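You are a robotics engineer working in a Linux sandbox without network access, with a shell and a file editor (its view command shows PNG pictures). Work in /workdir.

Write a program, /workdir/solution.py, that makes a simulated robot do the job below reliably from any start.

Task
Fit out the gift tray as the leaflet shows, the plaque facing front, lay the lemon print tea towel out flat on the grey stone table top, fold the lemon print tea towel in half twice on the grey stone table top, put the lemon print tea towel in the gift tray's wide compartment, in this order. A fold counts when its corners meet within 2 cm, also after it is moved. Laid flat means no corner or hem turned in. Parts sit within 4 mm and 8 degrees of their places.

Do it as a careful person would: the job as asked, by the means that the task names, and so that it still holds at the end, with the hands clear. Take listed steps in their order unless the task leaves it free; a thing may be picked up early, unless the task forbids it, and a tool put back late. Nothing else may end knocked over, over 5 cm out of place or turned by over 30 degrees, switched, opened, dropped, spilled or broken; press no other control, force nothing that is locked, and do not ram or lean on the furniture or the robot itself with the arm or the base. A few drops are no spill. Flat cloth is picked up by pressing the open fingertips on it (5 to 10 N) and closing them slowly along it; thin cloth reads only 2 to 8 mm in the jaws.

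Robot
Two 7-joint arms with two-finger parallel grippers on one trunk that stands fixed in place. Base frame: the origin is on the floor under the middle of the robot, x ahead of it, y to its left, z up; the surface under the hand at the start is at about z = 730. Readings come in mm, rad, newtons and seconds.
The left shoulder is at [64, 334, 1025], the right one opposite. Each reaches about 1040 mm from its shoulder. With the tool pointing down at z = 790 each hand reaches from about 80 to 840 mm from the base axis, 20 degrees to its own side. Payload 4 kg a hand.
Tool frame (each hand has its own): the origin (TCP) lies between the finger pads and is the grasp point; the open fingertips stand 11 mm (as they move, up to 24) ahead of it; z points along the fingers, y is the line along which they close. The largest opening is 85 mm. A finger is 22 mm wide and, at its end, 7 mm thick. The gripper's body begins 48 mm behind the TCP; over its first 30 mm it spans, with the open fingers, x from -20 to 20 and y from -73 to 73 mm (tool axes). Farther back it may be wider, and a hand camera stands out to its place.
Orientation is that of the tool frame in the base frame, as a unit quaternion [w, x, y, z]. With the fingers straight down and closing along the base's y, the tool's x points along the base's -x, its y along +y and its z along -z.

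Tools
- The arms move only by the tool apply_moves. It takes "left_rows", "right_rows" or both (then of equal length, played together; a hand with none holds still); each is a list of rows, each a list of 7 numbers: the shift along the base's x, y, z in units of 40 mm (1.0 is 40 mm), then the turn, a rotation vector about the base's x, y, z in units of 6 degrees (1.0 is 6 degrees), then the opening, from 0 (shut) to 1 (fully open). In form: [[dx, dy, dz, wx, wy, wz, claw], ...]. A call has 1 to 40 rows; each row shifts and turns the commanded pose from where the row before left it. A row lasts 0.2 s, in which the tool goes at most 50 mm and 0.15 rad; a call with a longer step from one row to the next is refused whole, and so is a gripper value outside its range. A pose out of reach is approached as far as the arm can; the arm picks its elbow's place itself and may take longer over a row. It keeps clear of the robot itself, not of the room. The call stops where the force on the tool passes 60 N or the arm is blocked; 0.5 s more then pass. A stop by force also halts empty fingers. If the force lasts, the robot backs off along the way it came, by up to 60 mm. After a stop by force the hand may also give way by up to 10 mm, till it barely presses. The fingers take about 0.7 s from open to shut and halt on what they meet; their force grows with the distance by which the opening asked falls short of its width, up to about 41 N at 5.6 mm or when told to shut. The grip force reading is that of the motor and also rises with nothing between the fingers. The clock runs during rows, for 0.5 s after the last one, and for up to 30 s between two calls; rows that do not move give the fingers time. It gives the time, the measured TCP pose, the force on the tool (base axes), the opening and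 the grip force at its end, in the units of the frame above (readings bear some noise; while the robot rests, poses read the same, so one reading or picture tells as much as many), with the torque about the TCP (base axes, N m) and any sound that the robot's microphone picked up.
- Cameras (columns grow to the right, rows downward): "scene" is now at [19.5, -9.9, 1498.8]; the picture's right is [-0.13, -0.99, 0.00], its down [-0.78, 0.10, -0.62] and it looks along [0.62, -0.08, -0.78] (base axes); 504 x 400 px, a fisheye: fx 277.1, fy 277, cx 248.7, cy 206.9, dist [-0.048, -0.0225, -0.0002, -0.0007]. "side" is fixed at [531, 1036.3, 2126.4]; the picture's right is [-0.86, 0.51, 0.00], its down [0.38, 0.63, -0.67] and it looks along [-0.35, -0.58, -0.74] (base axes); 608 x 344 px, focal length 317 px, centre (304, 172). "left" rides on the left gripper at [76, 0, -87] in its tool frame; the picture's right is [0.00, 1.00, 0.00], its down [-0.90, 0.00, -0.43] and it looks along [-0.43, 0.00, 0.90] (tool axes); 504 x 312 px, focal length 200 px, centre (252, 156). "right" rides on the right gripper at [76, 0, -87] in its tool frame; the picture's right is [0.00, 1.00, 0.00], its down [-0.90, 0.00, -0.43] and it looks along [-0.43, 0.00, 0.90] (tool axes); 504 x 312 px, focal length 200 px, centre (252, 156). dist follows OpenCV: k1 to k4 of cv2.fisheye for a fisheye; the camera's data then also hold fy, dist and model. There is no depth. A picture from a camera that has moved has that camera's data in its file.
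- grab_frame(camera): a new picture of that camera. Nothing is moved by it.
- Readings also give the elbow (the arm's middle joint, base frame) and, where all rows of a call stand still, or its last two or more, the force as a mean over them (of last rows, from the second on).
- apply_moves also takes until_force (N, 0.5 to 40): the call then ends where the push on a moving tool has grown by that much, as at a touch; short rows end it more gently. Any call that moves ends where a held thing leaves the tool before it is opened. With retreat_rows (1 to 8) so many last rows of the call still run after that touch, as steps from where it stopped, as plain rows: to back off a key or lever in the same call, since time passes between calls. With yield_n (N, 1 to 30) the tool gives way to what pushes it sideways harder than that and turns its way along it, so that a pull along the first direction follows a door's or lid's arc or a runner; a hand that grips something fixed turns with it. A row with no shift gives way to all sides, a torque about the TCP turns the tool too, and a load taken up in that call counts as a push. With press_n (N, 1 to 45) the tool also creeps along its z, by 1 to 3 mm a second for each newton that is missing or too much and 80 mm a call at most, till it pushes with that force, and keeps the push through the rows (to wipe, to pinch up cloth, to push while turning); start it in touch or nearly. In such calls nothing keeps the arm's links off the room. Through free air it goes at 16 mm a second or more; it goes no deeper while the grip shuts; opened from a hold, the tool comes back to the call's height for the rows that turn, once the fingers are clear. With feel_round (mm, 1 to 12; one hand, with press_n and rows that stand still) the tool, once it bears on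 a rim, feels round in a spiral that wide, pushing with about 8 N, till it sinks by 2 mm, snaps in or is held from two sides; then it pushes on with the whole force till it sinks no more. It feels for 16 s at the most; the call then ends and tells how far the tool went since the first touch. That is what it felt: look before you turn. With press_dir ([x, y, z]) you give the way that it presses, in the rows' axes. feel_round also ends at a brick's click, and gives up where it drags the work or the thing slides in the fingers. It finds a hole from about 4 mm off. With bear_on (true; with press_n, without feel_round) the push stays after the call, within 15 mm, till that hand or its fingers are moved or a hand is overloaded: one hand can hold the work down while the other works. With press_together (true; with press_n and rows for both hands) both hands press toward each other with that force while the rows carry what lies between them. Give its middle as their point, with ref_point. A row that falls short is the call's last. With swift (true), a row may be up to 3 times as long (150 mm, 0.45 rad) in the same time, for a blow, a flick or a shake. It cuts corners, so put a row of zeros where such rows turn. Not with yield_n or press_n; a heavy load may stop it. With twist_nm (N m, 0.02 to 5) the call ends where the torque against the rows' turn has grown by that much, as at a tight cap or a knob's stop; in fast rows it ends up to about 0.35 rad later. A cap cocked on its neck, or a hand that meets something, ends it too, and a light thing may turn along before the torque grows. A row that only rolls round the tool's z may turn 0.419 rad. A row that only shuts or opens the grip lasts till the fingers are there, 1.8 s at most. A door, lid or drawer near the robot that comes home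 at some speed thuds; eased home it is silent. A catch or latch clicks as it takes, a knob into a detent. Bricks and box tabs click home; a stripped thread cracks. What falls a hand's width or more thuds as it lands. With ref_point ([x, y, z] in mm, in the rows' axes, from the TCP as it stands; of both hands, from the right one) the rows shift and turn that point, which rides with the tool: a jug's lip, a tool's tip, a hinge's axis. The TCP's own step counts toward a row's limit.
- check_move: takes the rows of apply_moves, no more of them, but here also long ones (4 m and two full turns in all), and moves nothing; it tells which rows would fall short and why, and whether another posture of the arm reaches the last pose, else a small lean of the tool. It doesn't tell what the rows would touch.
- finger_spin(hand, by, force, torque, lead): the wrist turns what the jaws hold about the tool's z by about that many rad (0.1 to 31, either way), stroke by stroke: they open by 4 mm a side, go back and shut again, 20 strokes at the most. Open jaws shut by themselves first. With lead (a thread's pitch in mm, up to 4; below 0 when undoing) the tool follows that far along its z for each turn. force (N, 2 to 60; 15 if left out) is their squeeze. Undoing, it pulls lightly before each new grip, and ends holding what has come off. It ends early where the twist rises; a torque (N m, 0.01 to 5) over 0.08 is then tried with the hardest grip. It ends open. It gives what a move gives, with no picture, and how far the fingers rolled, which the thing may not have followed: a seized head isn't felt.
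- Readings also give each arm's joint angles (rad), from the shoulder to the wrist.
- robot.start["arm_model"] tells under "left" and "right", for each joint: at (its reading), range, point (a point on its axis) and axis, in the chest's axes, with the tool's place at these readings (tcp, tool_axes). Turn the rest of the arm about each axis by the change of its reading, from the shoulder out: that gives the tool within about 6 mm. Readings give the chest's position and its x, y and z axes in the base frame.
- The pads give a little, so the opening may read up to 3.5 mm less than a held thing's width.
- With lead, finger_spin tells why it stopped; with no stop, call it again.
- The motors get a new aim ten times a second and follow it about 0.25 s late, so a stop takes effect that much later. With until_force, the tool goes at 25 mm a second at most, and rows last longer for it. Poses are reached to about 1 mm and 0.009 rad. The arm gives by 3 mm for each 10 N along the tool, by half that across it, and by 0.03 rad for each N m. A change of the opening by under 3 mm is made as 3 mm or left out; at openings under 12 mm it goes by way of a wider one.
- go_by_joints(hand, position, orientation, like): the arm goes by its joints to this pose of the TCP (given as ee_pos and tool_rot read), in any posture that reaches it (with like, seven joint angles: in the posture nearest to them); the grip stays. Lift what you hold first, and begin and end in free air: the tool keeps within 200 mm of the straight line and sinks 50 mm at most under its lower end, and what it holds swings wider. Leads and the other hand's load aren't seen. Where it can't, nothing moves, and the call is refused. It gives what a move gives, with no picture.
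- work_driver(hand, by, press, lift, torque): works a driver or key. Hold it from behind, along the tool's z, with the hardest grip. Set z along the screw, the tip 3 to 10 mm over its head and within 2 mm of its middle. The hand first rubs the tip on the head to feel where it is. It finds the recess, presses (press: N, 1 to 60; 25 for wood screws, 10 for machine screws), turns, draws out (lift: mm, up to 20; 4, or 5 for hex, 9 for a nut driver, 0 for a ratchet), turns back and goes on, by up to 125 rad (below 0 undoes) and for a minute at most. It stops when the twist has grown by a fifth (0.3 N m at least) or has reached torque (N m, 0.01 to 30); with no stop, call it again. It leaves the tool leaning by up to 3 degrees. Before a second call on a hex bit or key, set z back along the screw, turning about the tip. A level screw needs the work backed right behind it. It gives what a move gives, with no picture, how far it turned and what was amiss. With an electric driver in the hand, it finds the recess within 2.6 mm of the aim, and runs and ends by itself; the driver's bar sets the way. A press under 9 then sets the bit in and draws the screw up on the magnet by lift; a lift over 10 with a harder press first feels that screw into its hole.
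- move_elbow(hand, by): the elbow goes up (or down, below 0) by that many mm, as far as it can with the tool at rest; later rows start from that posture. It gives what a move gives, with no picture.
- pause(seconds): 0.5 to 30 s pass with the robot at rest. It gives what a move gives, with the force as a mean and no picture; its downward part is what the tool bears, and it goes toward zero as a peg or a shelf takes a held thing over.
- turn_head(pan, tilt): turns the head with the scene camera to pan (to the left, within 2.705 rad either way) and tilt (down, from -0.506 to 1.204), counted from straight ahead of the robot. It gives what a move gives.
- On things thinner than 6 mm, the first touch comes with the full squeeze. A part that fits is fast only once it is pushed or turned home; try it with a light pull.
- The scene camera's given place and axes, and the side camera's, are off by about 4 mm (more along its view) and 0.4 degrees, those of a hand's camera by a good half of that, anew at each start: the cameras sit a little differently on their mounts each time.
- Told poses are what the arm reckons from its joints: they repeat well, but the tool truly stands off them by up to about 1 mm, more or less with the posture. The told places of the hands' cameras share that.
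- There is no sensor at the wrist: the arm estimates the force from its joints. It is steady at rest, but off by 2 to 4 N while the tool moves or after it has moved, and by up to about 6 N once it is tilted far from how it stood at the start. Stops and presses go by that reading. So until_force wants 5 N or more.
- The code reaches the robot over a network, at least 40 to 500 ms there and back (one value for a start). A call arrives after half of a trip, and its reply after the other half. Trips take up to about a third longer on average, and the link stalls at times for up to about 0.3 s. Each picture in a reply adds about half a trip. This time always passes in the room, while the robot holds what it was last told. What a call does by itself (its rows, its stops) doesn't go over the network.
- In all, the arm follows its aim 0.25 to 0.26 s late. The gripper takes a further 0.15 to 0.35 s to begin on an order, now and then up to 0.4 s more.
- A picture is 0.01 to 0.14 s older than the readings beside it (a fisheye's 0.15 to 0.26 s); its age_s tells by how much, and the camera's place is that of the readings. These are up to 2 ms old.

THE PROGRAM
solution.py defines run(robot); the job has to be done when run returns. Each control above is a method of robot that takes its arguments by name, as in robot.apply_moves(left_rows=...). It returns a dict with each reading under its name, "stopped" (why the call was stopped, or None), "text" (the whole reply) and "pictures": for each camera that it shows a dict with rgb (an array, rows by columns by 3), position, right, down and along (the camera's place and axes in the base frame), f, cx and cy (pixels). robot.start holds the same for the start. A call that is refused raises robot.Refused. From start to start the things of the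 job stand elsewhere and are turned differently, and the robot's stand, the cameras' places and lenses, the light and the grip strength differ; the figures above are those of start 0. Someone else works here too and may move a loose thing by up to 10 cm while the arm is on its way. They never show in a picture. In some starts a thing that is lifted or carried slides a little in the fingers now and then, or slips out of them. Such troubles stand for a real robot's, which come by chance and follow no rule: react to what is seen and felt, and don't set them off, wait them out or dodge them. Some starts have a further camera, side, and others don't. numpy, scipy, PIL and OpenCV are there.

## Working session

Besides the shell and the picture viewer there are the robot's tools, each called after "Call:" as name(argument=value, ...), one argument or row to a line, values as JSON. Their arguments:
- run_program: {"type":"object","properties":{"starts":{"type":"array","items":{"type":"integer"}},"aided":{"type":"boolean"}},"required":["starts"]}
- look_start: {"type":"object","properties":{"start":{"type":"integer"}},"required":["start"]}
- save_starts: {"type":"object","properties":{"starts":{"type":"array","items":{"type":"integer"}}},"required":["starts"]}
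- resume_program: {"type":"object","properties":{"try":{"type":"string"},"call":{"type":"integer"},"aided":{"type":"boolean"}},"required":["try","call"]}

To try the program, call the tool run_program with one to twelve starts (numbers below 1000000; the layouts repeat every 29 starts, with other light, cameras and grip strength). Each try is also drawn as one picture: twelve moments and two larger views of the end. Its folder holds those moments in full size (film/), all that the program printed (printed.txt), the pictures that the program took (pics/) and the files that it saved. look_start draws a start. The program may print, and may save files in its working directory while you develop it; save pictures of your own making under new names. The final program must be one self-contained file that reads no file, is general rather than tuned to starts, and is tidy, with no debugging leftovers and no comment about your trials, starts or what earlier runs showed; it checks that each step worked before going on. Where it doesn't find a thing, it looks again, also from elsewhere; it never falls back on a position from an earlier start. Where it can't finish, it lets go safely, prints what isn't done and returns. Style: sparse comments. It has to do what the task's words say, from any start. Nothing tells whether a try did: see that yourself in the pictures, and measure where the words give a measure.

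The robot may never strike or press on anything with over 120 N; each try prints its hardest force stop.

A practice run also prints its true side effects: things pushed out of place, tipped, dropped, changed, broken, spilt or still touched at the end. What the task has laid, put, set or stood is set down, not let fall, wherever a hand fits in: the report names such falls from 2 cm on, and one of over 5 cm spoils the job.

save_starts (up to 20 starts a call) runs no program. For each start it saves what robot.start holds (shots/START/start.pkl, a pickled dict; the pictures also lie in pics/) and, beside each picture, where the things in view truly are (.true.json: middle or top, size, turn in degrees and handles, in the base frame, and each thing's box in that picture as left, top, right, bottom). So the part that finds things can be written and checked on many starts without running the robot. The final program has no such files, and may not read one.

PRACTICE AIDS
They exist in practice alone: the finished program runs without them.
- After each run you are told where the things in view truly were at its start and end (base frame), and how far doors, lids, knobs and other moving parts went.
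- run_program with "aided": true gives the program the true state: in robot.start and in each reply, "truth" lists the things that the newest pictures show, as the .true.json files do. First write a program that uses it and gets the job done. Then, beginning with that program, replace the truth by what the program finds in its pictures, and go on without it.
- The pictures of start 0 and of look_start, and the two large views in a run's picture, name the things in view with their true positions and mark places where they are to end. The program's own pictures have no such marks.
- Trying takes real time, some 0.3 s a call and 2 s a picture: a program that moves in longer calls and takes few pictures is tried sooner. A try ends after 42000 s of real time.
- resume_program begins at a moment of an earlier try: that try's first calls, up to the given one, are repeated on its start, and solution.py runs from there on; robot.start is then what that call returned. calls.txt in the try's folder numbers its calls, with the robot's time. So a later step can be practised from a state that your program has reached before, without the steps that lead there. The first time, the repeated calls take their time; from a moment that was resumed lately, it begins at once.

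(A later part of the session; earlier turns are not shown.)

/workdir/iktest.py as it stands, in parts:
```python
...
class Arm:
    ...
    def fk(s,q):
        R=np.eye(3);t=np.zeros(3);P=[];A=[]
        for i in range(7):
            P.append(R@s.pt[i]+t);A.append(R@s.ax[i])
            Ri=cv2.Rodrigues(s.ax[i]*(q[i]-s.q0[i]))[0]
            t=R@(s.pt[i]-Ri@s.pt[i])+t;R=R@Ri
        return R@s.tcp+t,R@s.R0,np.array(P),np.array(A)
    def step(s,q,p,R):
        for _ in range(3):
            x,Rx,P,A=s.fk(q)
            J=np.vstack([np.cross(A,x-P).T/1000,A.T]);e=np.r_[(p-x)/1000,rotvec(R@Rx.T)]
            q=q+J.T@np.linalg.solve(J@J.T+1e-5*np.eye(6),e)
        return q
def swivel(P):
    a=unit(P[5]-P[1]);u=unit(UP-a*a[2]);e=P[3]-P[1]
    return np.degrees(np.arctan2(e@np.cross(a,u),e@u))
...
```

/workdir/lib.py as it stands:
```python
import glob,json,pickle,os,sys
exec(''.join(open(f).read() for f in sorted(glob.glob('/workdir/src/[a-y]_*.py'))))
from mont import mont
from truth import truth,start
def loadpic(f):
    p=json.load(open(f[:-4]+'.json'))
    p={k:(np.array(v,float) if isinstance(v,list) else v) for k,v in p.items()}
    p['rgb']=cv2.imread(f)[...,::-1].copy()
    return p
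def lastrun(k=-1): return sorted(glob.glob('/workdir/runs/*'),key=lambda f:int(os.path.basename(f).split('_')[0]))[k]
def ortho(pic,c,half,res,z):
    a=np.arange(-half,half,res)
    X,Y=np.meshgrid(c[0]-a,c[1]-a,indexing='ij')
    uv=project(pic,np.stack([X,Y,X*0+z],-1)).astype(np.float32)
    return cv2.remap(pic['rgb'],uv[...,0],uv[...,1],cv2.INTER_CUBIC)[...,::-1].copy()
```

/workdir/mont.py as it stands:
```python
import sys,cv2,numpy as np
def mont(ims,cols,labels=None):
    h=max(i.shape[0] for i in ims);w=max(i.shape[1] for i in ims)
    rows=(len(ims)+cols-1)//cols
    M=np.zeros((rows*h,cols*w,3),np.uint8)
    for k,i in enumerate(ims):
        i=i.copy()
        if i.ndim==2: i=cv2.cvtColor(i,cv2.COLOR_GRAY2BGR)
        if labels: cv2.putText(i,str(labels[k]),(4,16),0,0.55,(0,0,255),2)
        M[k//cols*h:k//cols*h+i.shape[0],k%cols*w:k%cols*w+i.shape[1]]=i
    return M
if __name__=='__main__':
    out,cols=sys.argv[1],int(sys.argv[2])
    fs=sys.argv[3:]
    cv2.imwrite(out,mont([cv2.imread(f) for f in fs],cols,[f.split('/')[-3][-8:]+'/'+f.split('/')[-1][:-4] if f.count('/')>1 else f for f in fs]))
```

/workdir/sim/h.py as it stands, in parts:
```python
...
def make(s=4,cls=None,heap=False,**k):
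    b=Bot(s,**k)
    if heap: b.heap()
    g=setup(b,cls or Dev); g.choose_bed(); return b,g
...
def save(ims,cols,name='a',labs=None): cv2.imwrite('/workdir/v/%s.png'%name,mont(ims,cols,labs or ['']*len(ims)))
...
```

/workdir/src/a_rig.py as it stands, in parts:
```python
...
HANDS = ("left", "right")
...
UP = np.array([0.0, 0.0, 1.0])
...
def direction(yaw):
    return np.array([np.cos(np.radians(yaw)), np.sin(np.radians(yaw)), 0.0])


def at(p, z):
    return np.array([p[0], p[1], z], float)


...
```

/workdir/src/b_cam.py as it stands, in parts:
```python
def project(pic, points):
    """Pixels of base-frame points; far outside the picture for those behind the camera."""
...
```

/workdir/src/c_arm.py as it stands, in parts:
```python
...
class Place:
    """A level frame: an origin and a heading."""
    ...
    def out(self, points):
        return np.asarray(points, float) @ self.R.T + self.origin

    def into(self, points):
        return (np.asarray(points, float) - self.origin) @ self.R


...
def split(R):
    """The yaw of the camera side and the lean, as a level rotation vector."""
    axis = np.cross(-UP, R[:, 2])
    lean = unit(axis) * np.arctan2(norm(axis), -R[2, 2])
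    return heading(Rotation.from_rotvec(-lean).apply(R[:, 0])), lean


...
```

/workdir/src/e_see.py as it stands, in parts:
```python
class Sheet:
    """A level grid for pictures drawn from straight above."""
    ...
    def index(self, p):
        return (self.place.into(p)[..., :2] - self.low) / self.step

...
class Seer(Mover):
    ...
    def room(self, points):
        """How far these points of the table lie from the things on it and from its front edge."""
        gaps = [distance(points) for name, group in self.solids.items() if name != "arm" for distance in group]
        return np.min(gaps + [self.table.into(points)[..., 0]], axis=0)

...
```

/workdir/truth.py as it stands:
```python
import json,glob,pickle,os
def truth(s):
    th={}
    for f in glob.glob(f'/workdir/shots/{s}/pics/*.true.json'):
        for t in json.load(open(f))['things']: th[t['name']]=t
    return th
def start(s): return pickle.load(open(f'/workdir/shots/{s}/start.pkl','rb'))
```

View /workdir/v/a.png

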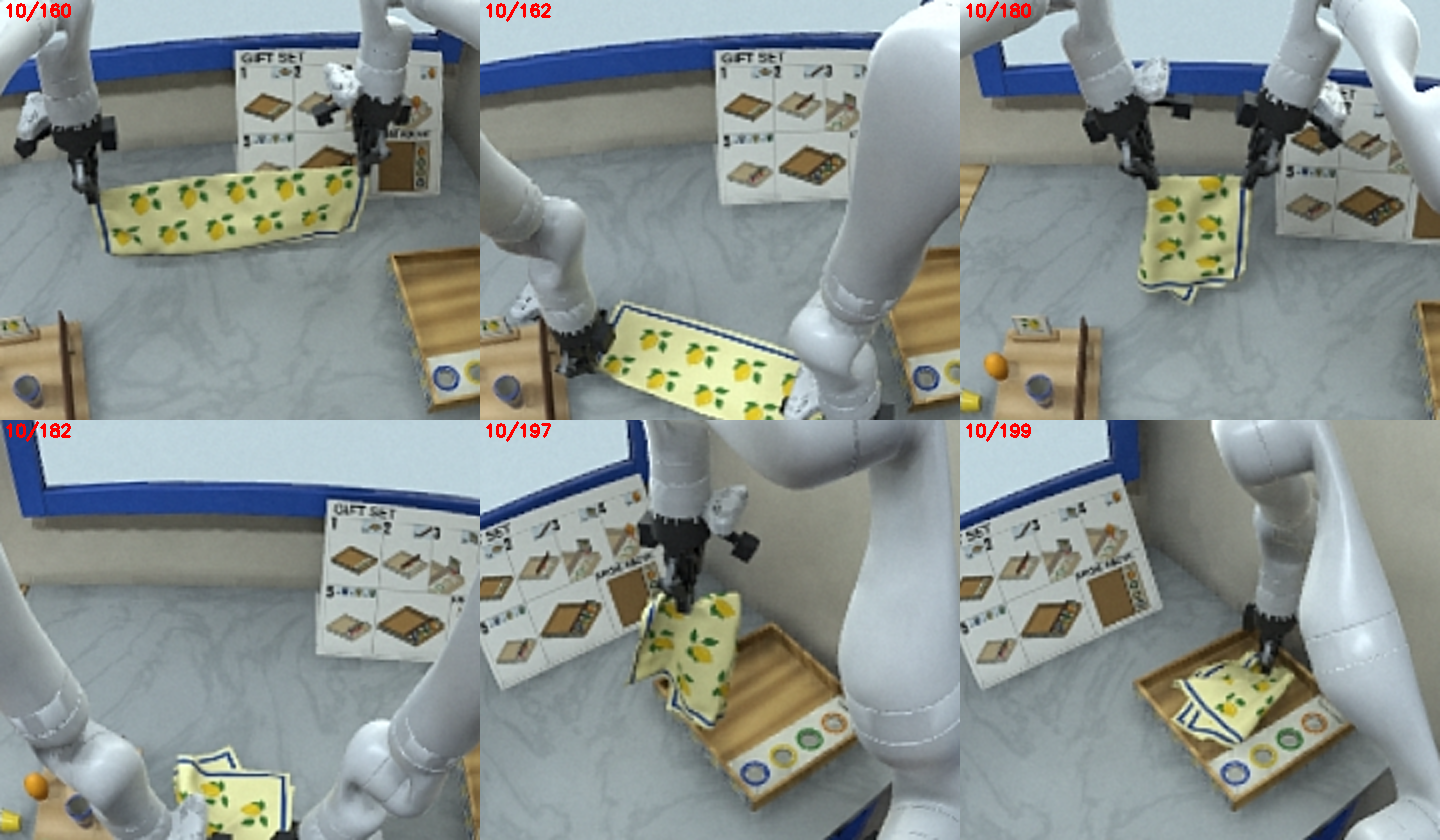

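```bash
cd /workdir && grep -E '^S' runs/012_start1/out.txt | cut -c1-140; ls runs/012_start1/pics | grep png | tr '\n' ' '; cat > t3.py <<'E'
from lib import *
fs=sorted(glob.glob('runs/012_start1/pics/*_right.png'))[-10:]
ims=[cv2.resize(cv2.imread(f),None,fx=1.45,fy=1.45,interpolation=cv2.INTER_CUBIC) for f in fs[1::2]+fs[-2:-1]]
cv2.imwrite('v/a.png',mont(ims,2,[f[-13:] for f in fs[1::2]+fs[-2:-1]]))
E
python t3.py
```

```text
S1r a=0.35 n=1 c=14 t=36 r=48 [[325, 15, 1], [185, 102, 1], [182, -141, 1], [368, -126, 2]] 0.34 85.0 85.0
S2l a=0.31 n=0 c=21 t=59 r=137 [[332, -158, 1], [169, 123, 1], [205, -53, 4], [290, -225, 195]] 0.3 85.0 2.3
S3r a=0.45 n=2 c=31 t=87 r=315 [[279, -119, 1], [35, 206, 1], [260, 93, 1], [46, -227, 1]] 0.52 3.1 85.0
S4r a=0.89 n=2 c=47 t=126 r=500 [[382, -255, 1], [388, 188, 4], [136, 200, 1], [144, -234, 1]] 0.88 85.0 85.0
S5r a=0.86 n=3 c=63 t=179 r=759 [[406, -235, 1], [405, 187, 4], [157, 190, 1], [142, -232, 1]] 0.86 85.0 85.0
S6r a=0.91 n=3 c=79 t=223 r=967 [[322, -274, 1], [336, 175, 4], [25, 147, 4], [85, -196, 7]] 0.9 85.0 84.6
S7r a=0.91 n=2 c=95 t=272 r=1213 [[401, -236, 1], [386, 192, 5], [121, 190, 5], [150, -204, 2]] 0.9 84.6 85.0
S8r a=0.98 n=3 c=111 t=323 r=1450 [[390, -237, 1], [390, 189, 4], [86, 197, 8], [120, -230, 1]] 0.97 84.6 85.0
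S9r a=0.98 n=2 c=127 t=377 r=1697 [[392, -238, 1], [396, 191, 5], [92, 198, 13], [119, -220, 1]] 0.96 85.0 85.0
000_left.png 000_right.png 000_scene.png 000_side.png 006_scene.png 008_right.png 012_right.png 015_right.png 019_right.png 028_left.png 042_right.png 062_right.png 064_right.png 083_right.png 085_right.png 102_right.png 104_right.png 121_right.png 123_right.png 140_right.png 142_right.png 159_right.png 161_right.png 
```

View /workdir/v/a.png

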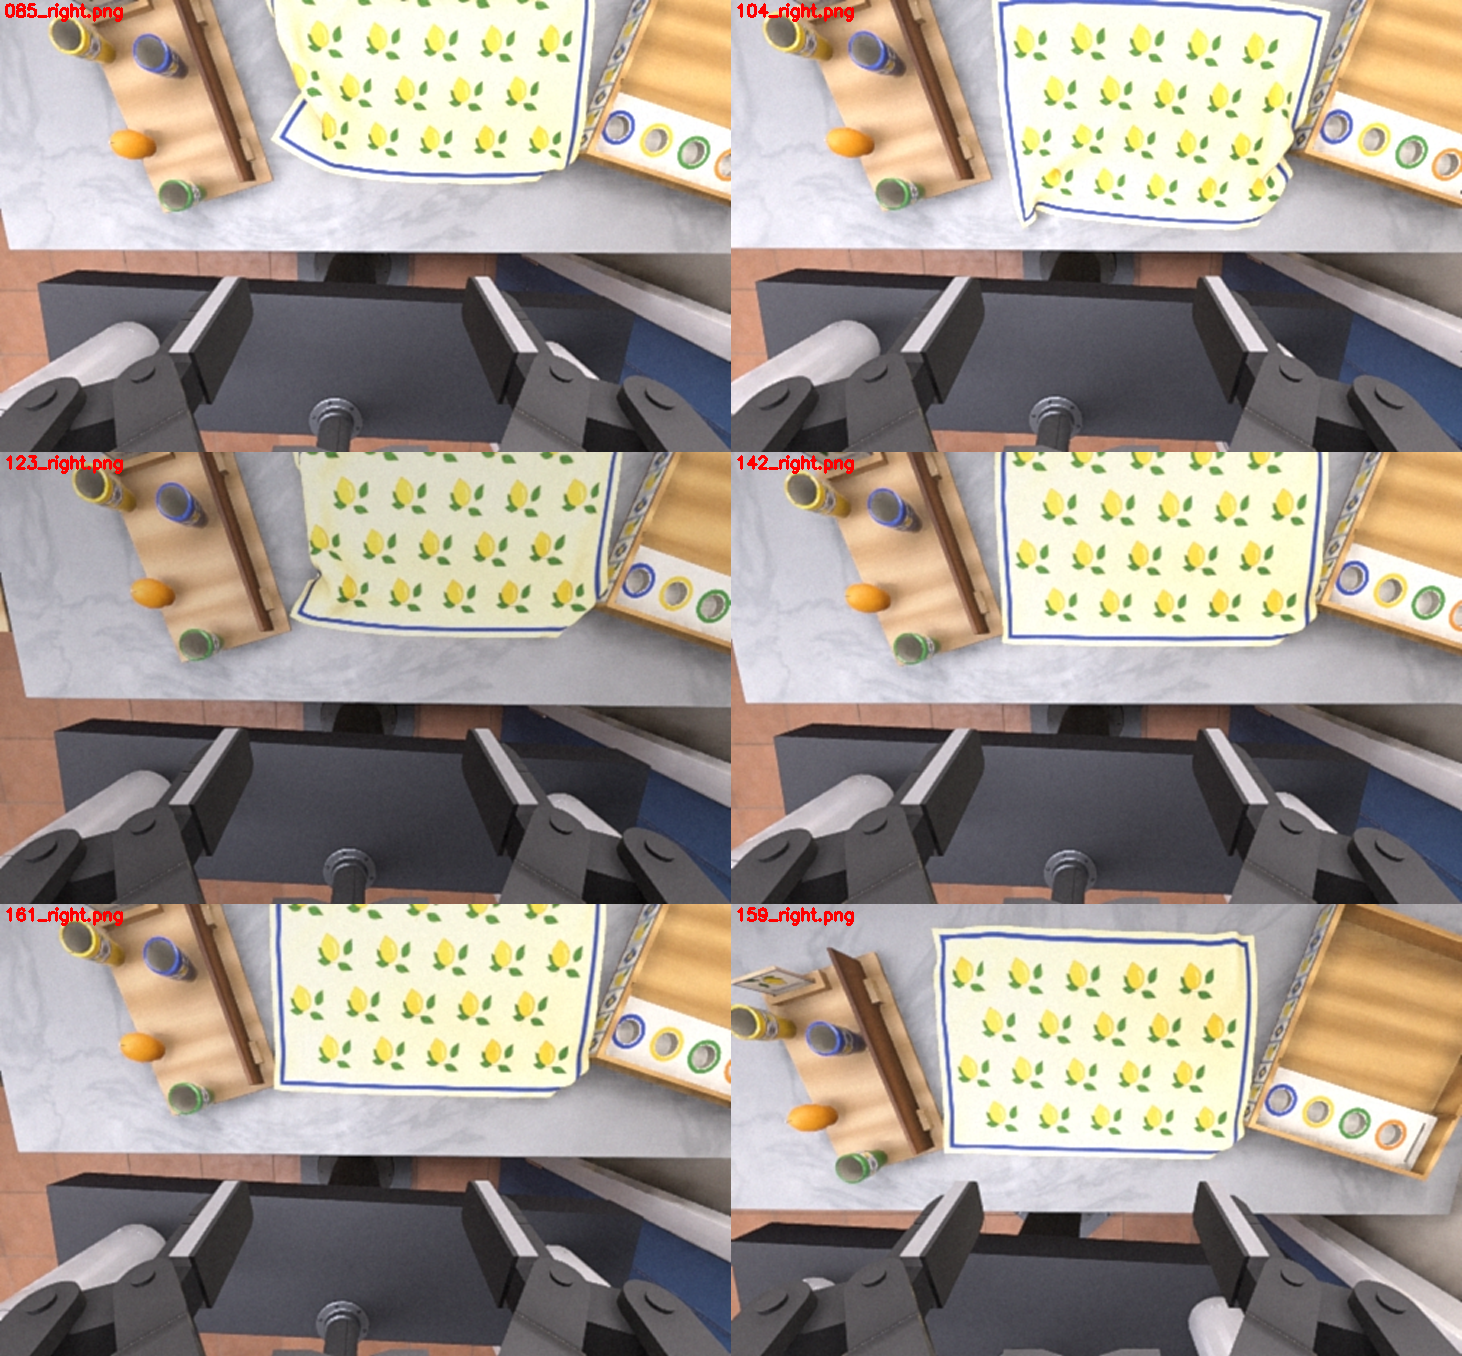

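```bash
cd /workdir/sim && cat > b6.py <<'E'
from h import *
ims=[]
for s in range(29):
    b,g=make(s); 
    sh=Sheet(g.table,(-20,-600),(700,600),4); r=g.room(sh.points+2*UP); im=np.zeros((*r.shape,3),np.uint8); im[r>0]=150; im[r<=0]=(60,90,140)
    ix=lambda P:np.round(sh.index(P)[:,::-1]).astype(np.int32)
    e=max(g.run_out-82,125)+25
    for lo,hi,col in ((-g.run_out,g.run_out,(255,255,255)),(e-320,e,(0,255,255))):
        cv2.polylines(im,[ix(g.bed.out([[lo,-225,0],[hi,-225,0],[hi,225,0],[lo,225,0]]))],True,col)
    for h in HANDS: cv2.circle(im,tuple(ix(g.arm[h].shoulder[None])[0].tolist()),int(725/4),(255,0,0) if h=='left' else (0,0,255),1)
    a=np.linspace(-g.run_out+30,e,30); rm=[round(float(g.room(g.bed.out(np.c_[a,0*a+v,0*a+2])).min())) for v in (225,-225)]
    ims.append(cv2.putText(im[::-1,::-1].copy(),f'{s} {rm}',(3,14),0,.45,(0,0,0)))
save(ims,5)
E
OMP_NUM_THREADS=1 python b6.py 2>&1 | tail
```

```text
(no output)
```

View /workdir/v/a.png

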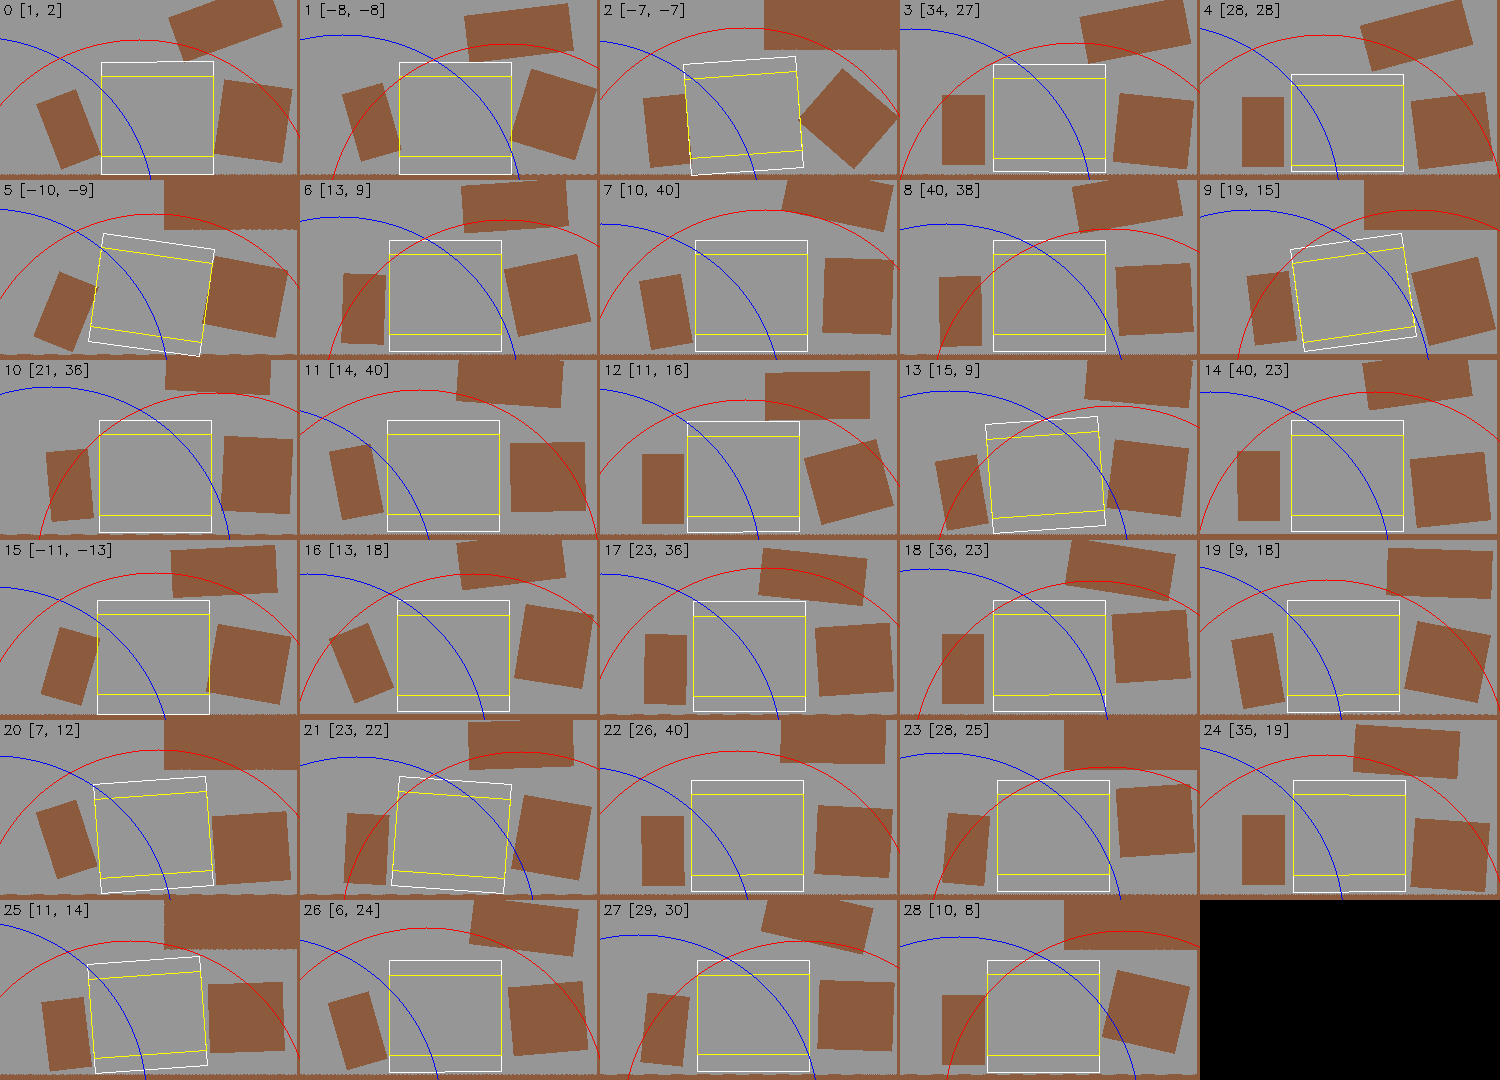

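```bash
cd /workdir && python - <<'E'
import pickle,numpy as np
L=pickle.load(open('runs/012_start1/log.pkl','rb'))
t0=0
o=[]
for i,(n,a,r,dt) in enumerate(L):
    if i<16 or 94<i<112: o.append(f"{i+1}:{n[:5]}{'U' if 'until_force' in a else ''}{'P' if 'press_n' in a else ''} {r['time']-t0:.1f}/{dt:.1f}")
    t0=r['time']
print(' | '.join(o))
L=pickle.load(open('runs/012_start10/log.pkl','rb'))
for i,(n,a,r,dt) in enumerate(L[:14]): print(i+1,n,r['right_ee_pos'],r['right_elbow'],r['right_joint angles'],r['stopped'])
E
```

```text
Traceback (most recent call last):
  File "<stdin>", line 6, in <module>
KeyError: 'time'
```

```bash
cd /workdir && python - <<'E'
import pickle,numpy as np
L=pickle.load(open('runs/012_start1/log.pkl','rb'))
t0=0
o=[]
for i,(n,a,r,dt) in enumerate(L):
    t=r.get('time',t0)
    if i<16 or 94<i<112: o.append(f"{i+1}:{n[:5]}{'U' if 'until_force' in a else ''}{'P' if 'press_n' in a else ''} {t-t0:.1f}/{dt:.1f}")
    t0=t
print(' | '.join(o))
L=pickle.load(open('runs/012_start10/log.pkl','rb'))
for i,(n,a,r,dt) in enumerate(L[:14]): print(i+1,n,*[r.get(k) for k in ('right_ee_pos','right_elbow','right_joint angles')])
E
```

```text
1:apply 7.1/6.7 | 2:apply 7.1/10.3 | 3:turn_ 1.4/1.6 | 4:grab_ 0.0/0.8 | 5:apply 2.2/2.0 | 6:grab_ 0.0/0.8 | 7:apply 3.1/3.8 | 8:move_ 1.5/2.8 | 9:grab_ 0.0/0.7 | 10:apply 6.7/7.0 | 11:grab_ 0.0/0.8 | 12:apply 3.5/5.3 | 13:apply 3.2/3.7 | 14:grab_ 0.0/0.8 | 15:apply 4.8/6.0 | 16:applyU 2.3/7.1 | 96:apply 5.6/7.8 | 97:applyU 2.2/6.2 | 98:applyP 7.2/42.8 | 99:apply 3.3/20.2 | 100:applyU 2.2/14.6 | 101:applyP 4.8/31.8 | 102:apply 5.0/32.3 | 103:applyU 1.8/12.1 | 104:apply 4.8/29.0 | 105:applyP 3.1/20.8 | 106:apply 1.6/5.6 | 107:apply 2.9/5.1 | 108:apply 4.1/5.1 | 109:grab_ 0.0/0.7 | 110:apply 2.2/2.2 | 111:grab_ 0.0/0.6 |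 112:apply 5.7/10.2
1 apply_moves [500.2, -212.9, 1026.7] [251.1, -397.1, 1394.1] [-0.298, 0.515, -0.904, 1.443, 0.407, 1.375, 2.524]
2 apply_moves [464.2, -476.8, 1080.1] [165.0, -382.7, 1429.0] [-0.421, 0.284, -0.091, 1.412, 0.021, 1.442, -0.019]
3 turn_head [464.2, -476.5, 1080.3] [165.0, -382.7, 1429.0] [-0.419, 0.284, -0.091, 1.412, 0.023, 1.442, -0.017]
4 grab_frame None None None
5 apply_moves [396.5, -453.8, 1016.9] [50.0, -331.0, 1444.9] [-0.454, -0.019, -0.091, 2.018, -0.009, 0.878, 0.01]
6 grab_frame None None None
7 apply_moves [320.5, -497.0, 856.8] [95.9, -467.2, 1421.0] [-1.272, 0.351, -0.569, 2.304, -0.105, 0.456, 1.428]
8 apply_moves [337.6, -478.5, 876.7] [96.0, -442.8, 1429.0] [-1.206, 0.293, -0.585, 2.276, -0.127, 0.517, 1.353]
9 move_elbow [337.5, -478.5, 876.8] [98.0, -439.9, 1429.0] [-1.18, 0.286, -0.548, 2.278, -0.157, 0.52, 1.386]
10 apply_moves [317.6, -490.8, 854.8] [95.9, -467.2, 1421.0] [-1.269, 0.351, -0.552, 2.321, -0.161, 0.447, 1.492]
11 apply_moves [335.7, -473.1, 875.1] [96.9, -440.8, 1429.1] [-1.196, 0.29, -0.564, 2.292, -0.178, 0.511, 1.408]
12 apply_moves [318.5, -500.6, 854.4] [97.2, -473.1, 1418.9] [-1.274, 0.367, -0.538, 2.292, -0.148, 0.473, 1.503]
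13 apply_moves [335.6, -481.9, 874.3] [98.9, -448.0, 1427.0] [-1.204, 0.309, -0.552, 2.267, -0.168, 0.532, 1.422]
14 move_elbow [335.4, -482.0, 874.3] [100.7, -445.9, 1426.8] [-1.18, 0.302, -0.515, 2.267, -0.195, 0.536, 1.456]
```

```bash
cd /workdir && cat > t3.py <<'E'
from lib import *
ims=[];lab=[]
for s in (10,1,27,6,23,28,0,18,21):
    f=f'shots/{s}/pics/000_side.png'
    if not os.path.exists(f): continue
    pic=loadpic(f); T=truth(s)['grey stone table top']; y=T['yaw']-90; tb=Place(at(T['top'],730)-390*direction(y),y)
    im=pic['rgb'][...,::-1].copy()
    for q in ([-125,-475,690],[-125,-590,690]): cv2.circle(im,tuple(project(pic,tb.out(q)).astype(int).tolist()),3,(0,0,255),1)
    ims.append(cv2.resize(im,None,fx=1.2,fy=1.2)); lab.append(s)
cv2.imwrite('v/a.png',mont(ims[:4],2,lab))
E
python t3.py; ls runs/012_start10/film
```

```text
00_0s.png
01_23s.png
02_56s.png
03_89s.png
04_115s.png
05_149s.png
06_209s.png
07_268s.png
08_338s.png
09_409s.png
10_474s.png
11_535s.png
```

View /workdir/v/a.png

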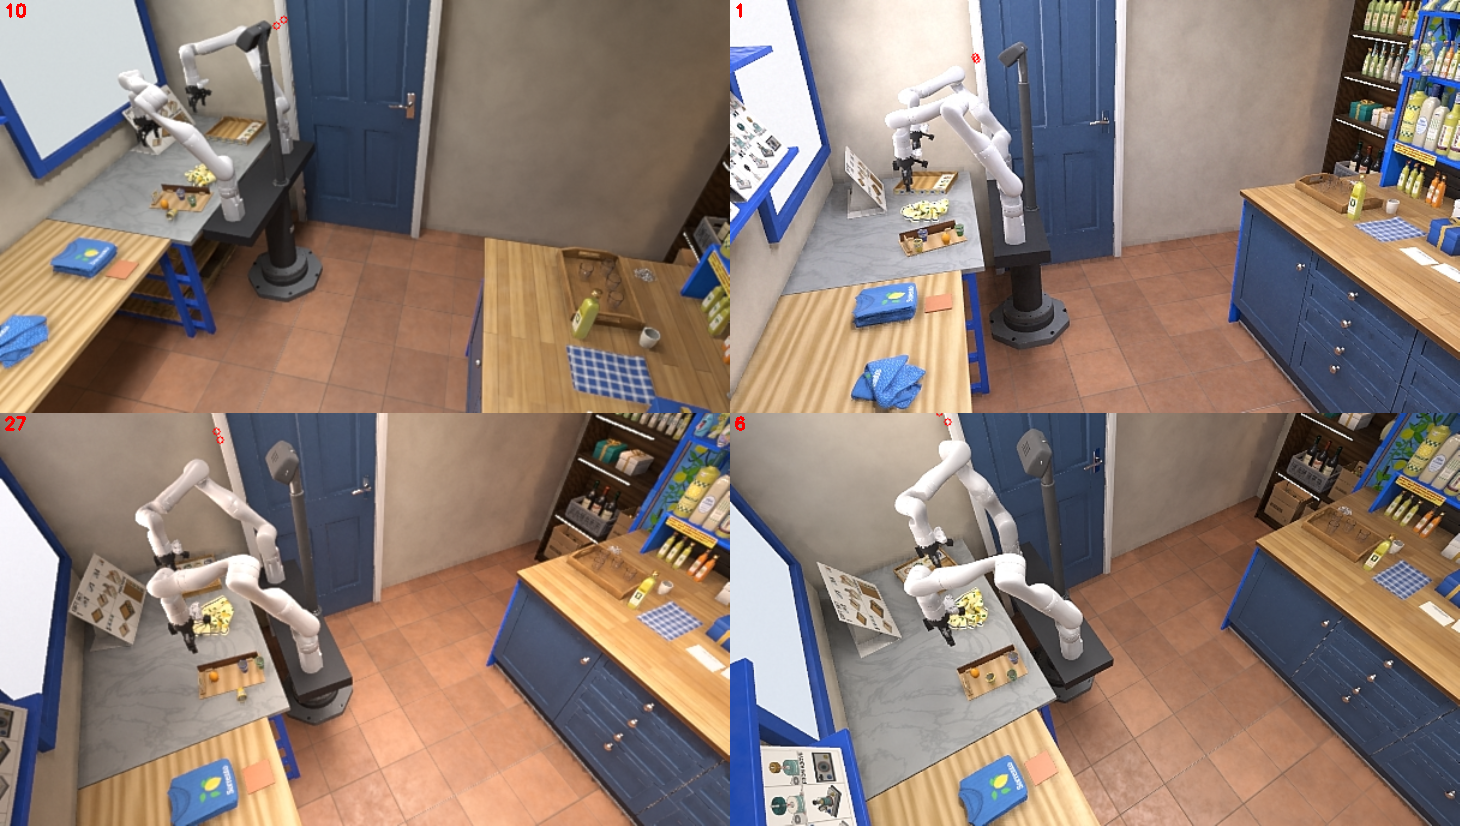

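```bash
cd /workdir && cat > t3.py <<'E'
from lib import *
L=pickle.load(open('runs/012_start10/log.pkl','rb'))
def tbl(s):
    T=truth(s)['grey stone table top']; y=T['yaw']-90; return Place(at(T['top'],730)-390*direction(y),y)
tb=tbl(10)
for i in (6,9,11):
    r=L[i][2]; w,x,y,z=r['right_tool_rot']; R=Rotation.from_quat([x,y,z,w]).as_matrix(); p=np.array(r['right_ee_pos'])
    print(tb.into(p).round(),tb.into(p-310*R[:,2]).round(),tb.into(r['right_elbow']).round(),split(R),r['right_contact_force'])
print(L[6][2]['text'][:600])
ims=[]
for s in (0,4,11,19,22,7):
    pic=loadpic(sorted(glob.glob(f'runs/012_start{s}/pics/*_scene.png'))[1]); im=pic['rgb'][...,::-1].copy(); tb=tbl(s)
    for u in (0,-50,-100):
        cv2.polylines(im,[np.round(project(pic,tb.out([[u,-590,z] for z in range(0,500,50)]))).astype(np.int32)],False,(0,0,255))
    ims.append(im)
cv2.imwrite('v/a.png',mont(ims,3))
E
python t3.py
```

```text
[  99. -445.  127.] [  31. -478.  427.] [-125. -407.  691.] (34.239431123894484, array([ 0.1155425 , -0.21838536,  0.        ])) [-0.8, 0.1, -0.2]
[  96. -439.  125.] [  25. -477.  424.] [-125. -407.  691.] (34.38393608048194, array([ 0.13337616, -0.22749261,  0.        ])) [0.3, 1.6, -0.9]
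[  97. -449.  124.] [  28. -488.  424.] [-124. -413.  689.] (34.38393608048194, array([ 0.1367908 , -0.21810869,  0.        ])) [0.7, 1.2, 0.9]
time: 22.9
left_ee_pos: [463.8, 477.8, 1080.1]
left_tool_rot: [0.0, 0.985, 0.172, 0.002]
left_contact_force: [-1.0, 1.1, -0.3]
left_moment: [-0.11, -0.06, -0.02]
left_gripper_width: 85.3
left_grasp_force: 0.0
left_joint angles: [-0.609, 0.304, -0.358, 1.407, 0.106, 1.443, -0.093]
left_elbow: [157.9, 405.8, 1427.0]
right_ee_pos: [320.5, -497.0, 856.8]
right_tool_rot: [-0.023, 0.948, 0.292, 0.121]
right_contact_force: [-0.8, 0.1, -0.2]
right_moment: [-0.21, -0.14, -0.01]
right_gripper_width: 85.3
right_grasp_force: 0.0
right_joint angles: [-1.272, 0.351, -0.569, 2.304, -0.105, 0.456, 1.428]
righ
```

View /workdir/v/a.png

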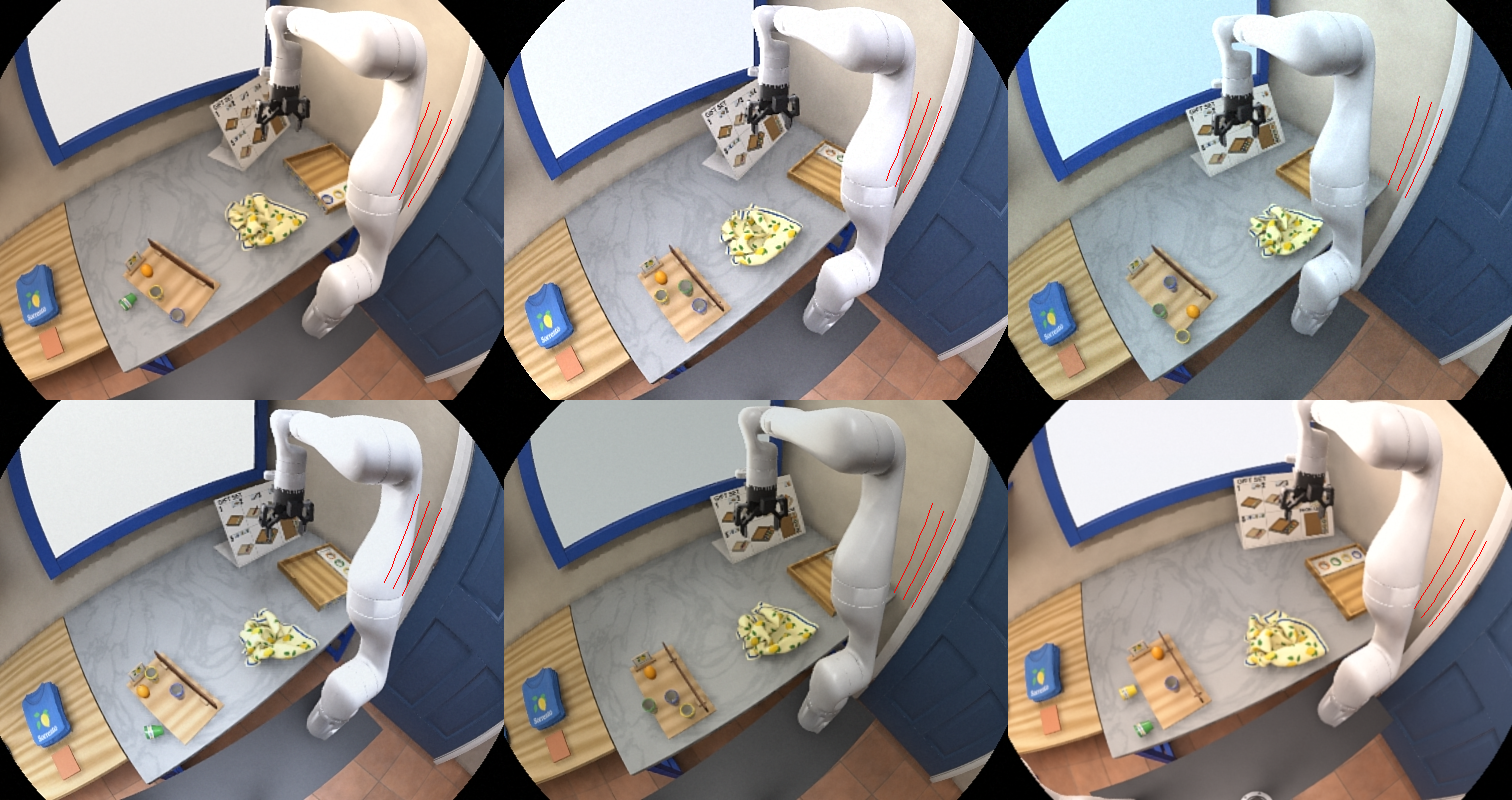

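```bash
cd /workdir && cat >> lib.py <<'E'
def tbl(s):
    T=truth(s%29)['grey stone table top']; y=T['yaw']-90; return Place(at(T['top'],730)-390*direction(y),y)
def rpose(r,h):
    w,x,y,z=r[h+'_tool_rot']; return np.array(r[h+'_ee_pos']),Rotation.from_quat([x,y,z,w]).as_matrix()
E
cat > t3.py <<'E'
from lib import *
for f in sorted(glob.glob('runs/*/log.pkl')):
    s=int(f.split('start')[1].split('/')[0]); tb=tbl(s)
    try: L=pickle.load(open(f,'rb'))
    except Exception: continue
    E=np.array([np.r_[tb.into(r['right_elbow']),tb.into(rpose(r,'right')[0]-310*rpose(r,'right')[1][:,2])] for n,a,r,*_ in L if 'right_elbow' in r])
    k=E[:,1].argmin(); j=E[:,4].argmin()
    bl=[r['stopped'][:90] for n,a,r,*_ in L if r.get('stopped') and 'blocked' in r['stopped']]
    if E[k,1]<-380 or bl: print(f[5:18],E[k].round(),E[j].round(),bl[:1])
L=pickle.load(open('runs/012_start10/log.pkl','rb'))
for i in (6,9): print(np.round(L[i][1]['right_rows'],2).tolist()); print(L[i][2]['text'][600:])
E
python t3.py
```

```text
006_start1/lo [-127. -408.  670.  150. -537.  598.] [-127. -408.  670.  150. -537.  598.] ['stopped in row 2 (right hand): the arm was blocked (upper arm on something outside); the c']
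006_start14/l [  99. -400.  454.   74. -103.  354.] [  -8.  -60.  688.  275. -136.  574.] []
006_start20/l [  18. -393.  448.   71.  -99.  352.] [ -16. -383.  496.   66. -107.  369.] []
009_start8/lo [ 100. -408.  512.  279. -237.  319.] [-118. -299.  699.  175. -407.  660.] []
010_start10/l [  62. -388.  635.  282. -216.  492.] [ -52. -325.  698.  243. -431.  660.] []
012_start1/lo [-140. -410.  671.   31. -468.  415.] [-140. -410.  671.   31. -468.  415.] []
012_start10/l [-124. -413.  689.   28. -488.  424.] [ 113. -326.  613.  273. -527.  432.] ['stopped in row 10 (right hand): the arm was blocked (upper arm on something outside); the ']
[[0.0, 0.0, 0.0, 0.0, 0.0, 0.0, 1.0], [0.19, -0.41, -0.53, 0.01, 0.1, 1.12, 1.0], [0.19, -0.41, -0.53, 0.01, 0.1, 1.12, 1.0], [-0.15, -0.34, -0.53, 0.02, 0.04, 1.12, 1.0], [-0.15, -0.34, -0.53, 0.02, 0.04, 1.12, 1.0], [-0.51, -0.06, -0.53, 0.03, -0.03, 1.13, 1.0], [-0.51, -0.06, -0.53, 0.03, -0.03, 1.13, 1.0], [-0.58, 0.12, -0.53, 0.03, -0.1, 1.16, 1.0], [-0.58, 0.12, -0.53, 0.03, -0.1, 1.16, 1.0], [0.0, 0.0, 0.0, -0.0, 0.0, -0.0, 1.0]]
t_elbow: [95.9, -467.2, 1421.0]
right joints allow a turn about the tool's z of: [5.76, -3.142]
the right upper arm leant on something, up to 62 N
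chest position: [0.0, 0.1, 1024.9]
chest axes: [[1.0, 0.0, 0.0], [0.0, 1.0, 0.0], [0.0, 0.0, 1.0]]
head pan, tilt: [-0.093, 1.005]
hardest press of base, trunk or arm so far: 60 N
stops so far: 1
stopped in row 10 (right hand): the arm was blocked (upper arm on something outside); the commanded pose is now the measured one
[[0.0, 0.0, 0.0, 0.0, 0.0, 0.0, 1.0], [-0.32, -0.37, -0.38, 0.15, 0.01, 0.02, 1.0], [-0.32, -0.37, -0.38, 0.15, 0.01, 0.02, 1.0], [0.0, 0.0, 0.0, 0.0, 0.0, 0.0, 1.0]]
: [95.9, -467.2, 1421.0]
right joints allow a turn about the tool's z of: [5.76, -3.142]
the right upper arm leant on something, up to 20 N
chest position: [0.0, 0.1, 1024.9]
chest axes: [[1.0, 0.0, 0.0], [0.0, 1.0, 0.0], [0.0, 0.0, 1.0]]
head pan, tilt: [-0.093, 1.005]
hardest press of base, trunk or arm so far: 60 N
stops so far: 2
stopped in row 4 (right hand): the arm was blocked (upper arm on something outside); the commanded pose is now the measured one
```

```bash
cd /workdir && cat iktest.py; ls old; python - <<'E'
from lib import *
st=start(10); m=st['arm_model']['right']
for k in m: print(k,m[k])
print(st.keys())
E
```

```text
from lib import *
class Arm:
    def __init__(s,model,chest):
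        s.q0=np.array(model['at']);s.pt=np.array(model['point'])+chest;s.ax=np.array(model['axis']);s.ax/=np.linalg.norm(s.ax,axis=1)[:,None]
        s.tcp=np.array(model['tcp'])+chest;s.R0=np.array(model['tool_axes']).T;s.rng=np.array(model['range'])
    def fk(s,q):
        R=np.eye(3);t=np.zeros(3);P=[];A=[]
        for i in range(7):
            P.append(R@s.pt[i]+t);A.append(R@s.ax[i])
            Ri=cv2.Rodrigues(s.ax[i]*(q[i]-s.q0[i]))[0]
            t=R@(s.pt[i]-Ri@s.pt[i])+t;R=R@Ri
        return R@s.tcp+t,R@s.R0,np.array(P),np.array(A)
    def step(s,q,p,R):
        for _ in range(3):
            x,Rx,P,A=s.fk(q)
            J=np.vstack([np.cross(A,x-P).T/1000,A.T]);e=np.r_[(p-x)/1000,rotvec(R@Rx.T)]
            q=q+J.T@np.linalg.solve(J@J.T+1e-5*np.eye(6),e)
        return q
def swivel(P):
    a=unit(P[5]-P[1]);u=unit(UP-a*a[2]);e=P[3]-P[1]
    return np.degrees(np.arctan2(e@np.cross(a,u),e@u))
if __name__=='__main__':
  for s in (1,8,0):
    d=f'runs/006_start{s}';L=pickle.load(open(d+'/log.pkl','rb'));st=start(s)
    arm=Arm(st['arm_model']['right'],np.array(st['chest position']));q=np.array(st['right_joint angles'])
    print('start',s,q,round(swivel(arm.fk(q)[2])))
    for name,a,r,_ in L:
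        if 'right_rows' not in a: continue
        p,R,_,_=arm.fk(q);qq=q.copy()
        for row in a['right_rows']:
            for k in range(2):
                p=p+np.array(row[:3])*20;R=Rotation.from_rotvec(np.radians(row[3:6])*3).as_matrix()@R;qq=arm.step(qq,p,R)
        q=np.array(r['right_joint angles']);x,_,P,_=arm.fk(q)
        if len(a['right_rows'])>3 or s==1: print(len(a['right_rows']),q.round(2),'sw %.0f pred %.0f'%(swivel(P),swivel(arm.fk(qq)[2])),'err %.1f'%norm(x-r['right_ee_pos']),P[3].round(),P[5].round())
t_cloth_v2.py
u_towel_v2.py
u_towel_v3.py
v_fold_v3.py
at [-0.29845, 0.51435, -0.90443, 1.44356, 0.40753, 1.37637, 2.5234]
range [[-3.05433, 3.05433], [-2.19911, 2.19911], [-3.05433, 3.05433], [0.03491, 2.53073], [-3.05433, 3.05433], [-2.04204, 2.04204], [-3.05433, 3.05433]]
point [[60.0, -330.0, -128.4], [58.4, -335.1, 0.0], [155.5, -371.7, 183.2], [251.4, -397.1, 368.8], [414.9, -273.2, 331.4], [499.5, -212.7, 311.2], [499.9, -212.7, 143.7]]
axis [[0.0, 0.0, 1.0], [0.2941, 0.9558, 0.0], [-0.4702, 0.1447, -0.8706], [-0.4724, 0.792, 0.3867], [-0.7991, -0.5699, 0.1911], [-0.581, 0.8139, -0.0025], [-0.0032, 0.0008, 1.0]]
slides [False, False, False, False, False, False, False]
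tcp [500.4, -212.8, 1.7]
tool_axes [[-1.0, -0.0019, -0.0032], [-0.0019, 1.0, -0.0008], [0.0032, -0.0008, -1.0]]
dict_keys(['stopped', 'text', 'time', 'left_ee_pos', 'left_tool_rot', 'left_contact_force', 'left_moment', 'left_gripper_width', 'left_grasp_force', 'left_joint angles', 'left_elbow', 'right_ee_pos', 'right_tool_rot', 'right_contact_force', 'right_moment', 'right_gripper_width', 'right_grasp_force', 'right_joint angles', 'right_elbow', 'chest position', 'chest axes', 'head pan, tilt', 'pictures', 'arm_model'])
```

```bash
cd /workdir && cat > t3.py <<'E'
from iktest import *
rows=[]
for s in (10,1,27,0,4,7):
    L=pickle.load(open(f'runs/012_start{s}/log.pkl','rb'));st=start(s)
    arm=Arm(st['arm_model']['right'],np.array(st['chest position']));q=np.array(st['right_joint angles'])
    for n,(name,a,r,_) in enumerate(L):
        if 'right_joint angles' not in r: continue
        q1=np.array(r['right_joint angles'])
        if 'right_rows' in a and not r['stopped'] or (s,n)==(10,6):
            p,R,P0,_=arm.fk(q);qq=q.copy()
            for row in a['right_rows']:
                for k in range(2):
                    p=p+np.array(row[:3])*20;R=Rotation.from_rotvec(np.radians(row[3:6])*3).as_matrix()@R;qq=arm.step(qq,p,R)
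            rows.append((s,n,swivel(P0),swivel(arm.fk(q1)[2]),swivel(arm.fk(qq)[2])))
        q=q1
A=np.array(rows); print(len(A),'drift rms',np.std(A[:,3]-A[:,2]),'resid',np.std(A[:,3]-A[:,4]),'abs swivel pct',np.percentile(abs(A[:,3]),[50,90,100]))
print(A[np.argsort(-abs(A[:,3]-A[:,2]))[:14]].round().astype(int).tolist()); print(A[:4].round())
E
python t3.py
```

```text
221 drift rms 8.709472542581782 resid 0.5860807869451283 abs swivel pct [ 5.71629657 12.55931033 30.38332213]
[[10, 39, -10, 29, 30], [27, 1, 39, 7, 7], [1, 1, 38, 7, 7], [27, 46, 2, 30, 30], [10, 1, 28, 2, 3], [10, 41, 27, 2, 3], [7, 2, -32, -7, -8], [10, 142, -23, -1, -1], [10, 155, 8, -12, -13], [10, 73, 10, -10, -10], [4, 2, -20, 0, 0], [1, 101, 11, -8, -9], [1, 117, 11, -8, -9], [10, 151, -11, 8, 8]]
[[10.  1. 28.  2.  3.]
 [10.  4.  2. -0. -0.]
 [10.  6. -0. 12.  5.]
 [10.  7. 12. 11. 11.]]
```

```bash
cd /workdir && cat > t3.py <<'E'
from lib import *
ims=[];lab=[]
for s in (0,1,3,4,7,11,12,17,19,22,27):
    fs=sorted(glob.glob(f'runs/012_start{s}/pics/*_right.png'))
    ims.append(cv2.imread(fs[2])); lab.append(s)
for s in (1,27): ims.append(cv2.imread(sorted(glob.glob(f'runs/012_start{s}/pics/*_right.png'))[3])); lab.append(s)
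for s in (0,19): ims.append(cv2.imread(sorted(glob.glob(f'runs/012_start{s}/pics/*_right.png'))[1])); lab.append(s)
cv2.imwrite('v/a.png',mont(ims,3,lab))
E
python t3.py; mkdir -p keep; for d in runs/012_*; do mkdir -p keep/$(basename $d); cp $d/pics/0[01]* keep/$(basename $d)/; done; cat runs/012_start1/pics/012_right.true.json | head -c 2500
```

```text
cat: runs/012_start1/pics/012_right.true.json: No such file or directory
```

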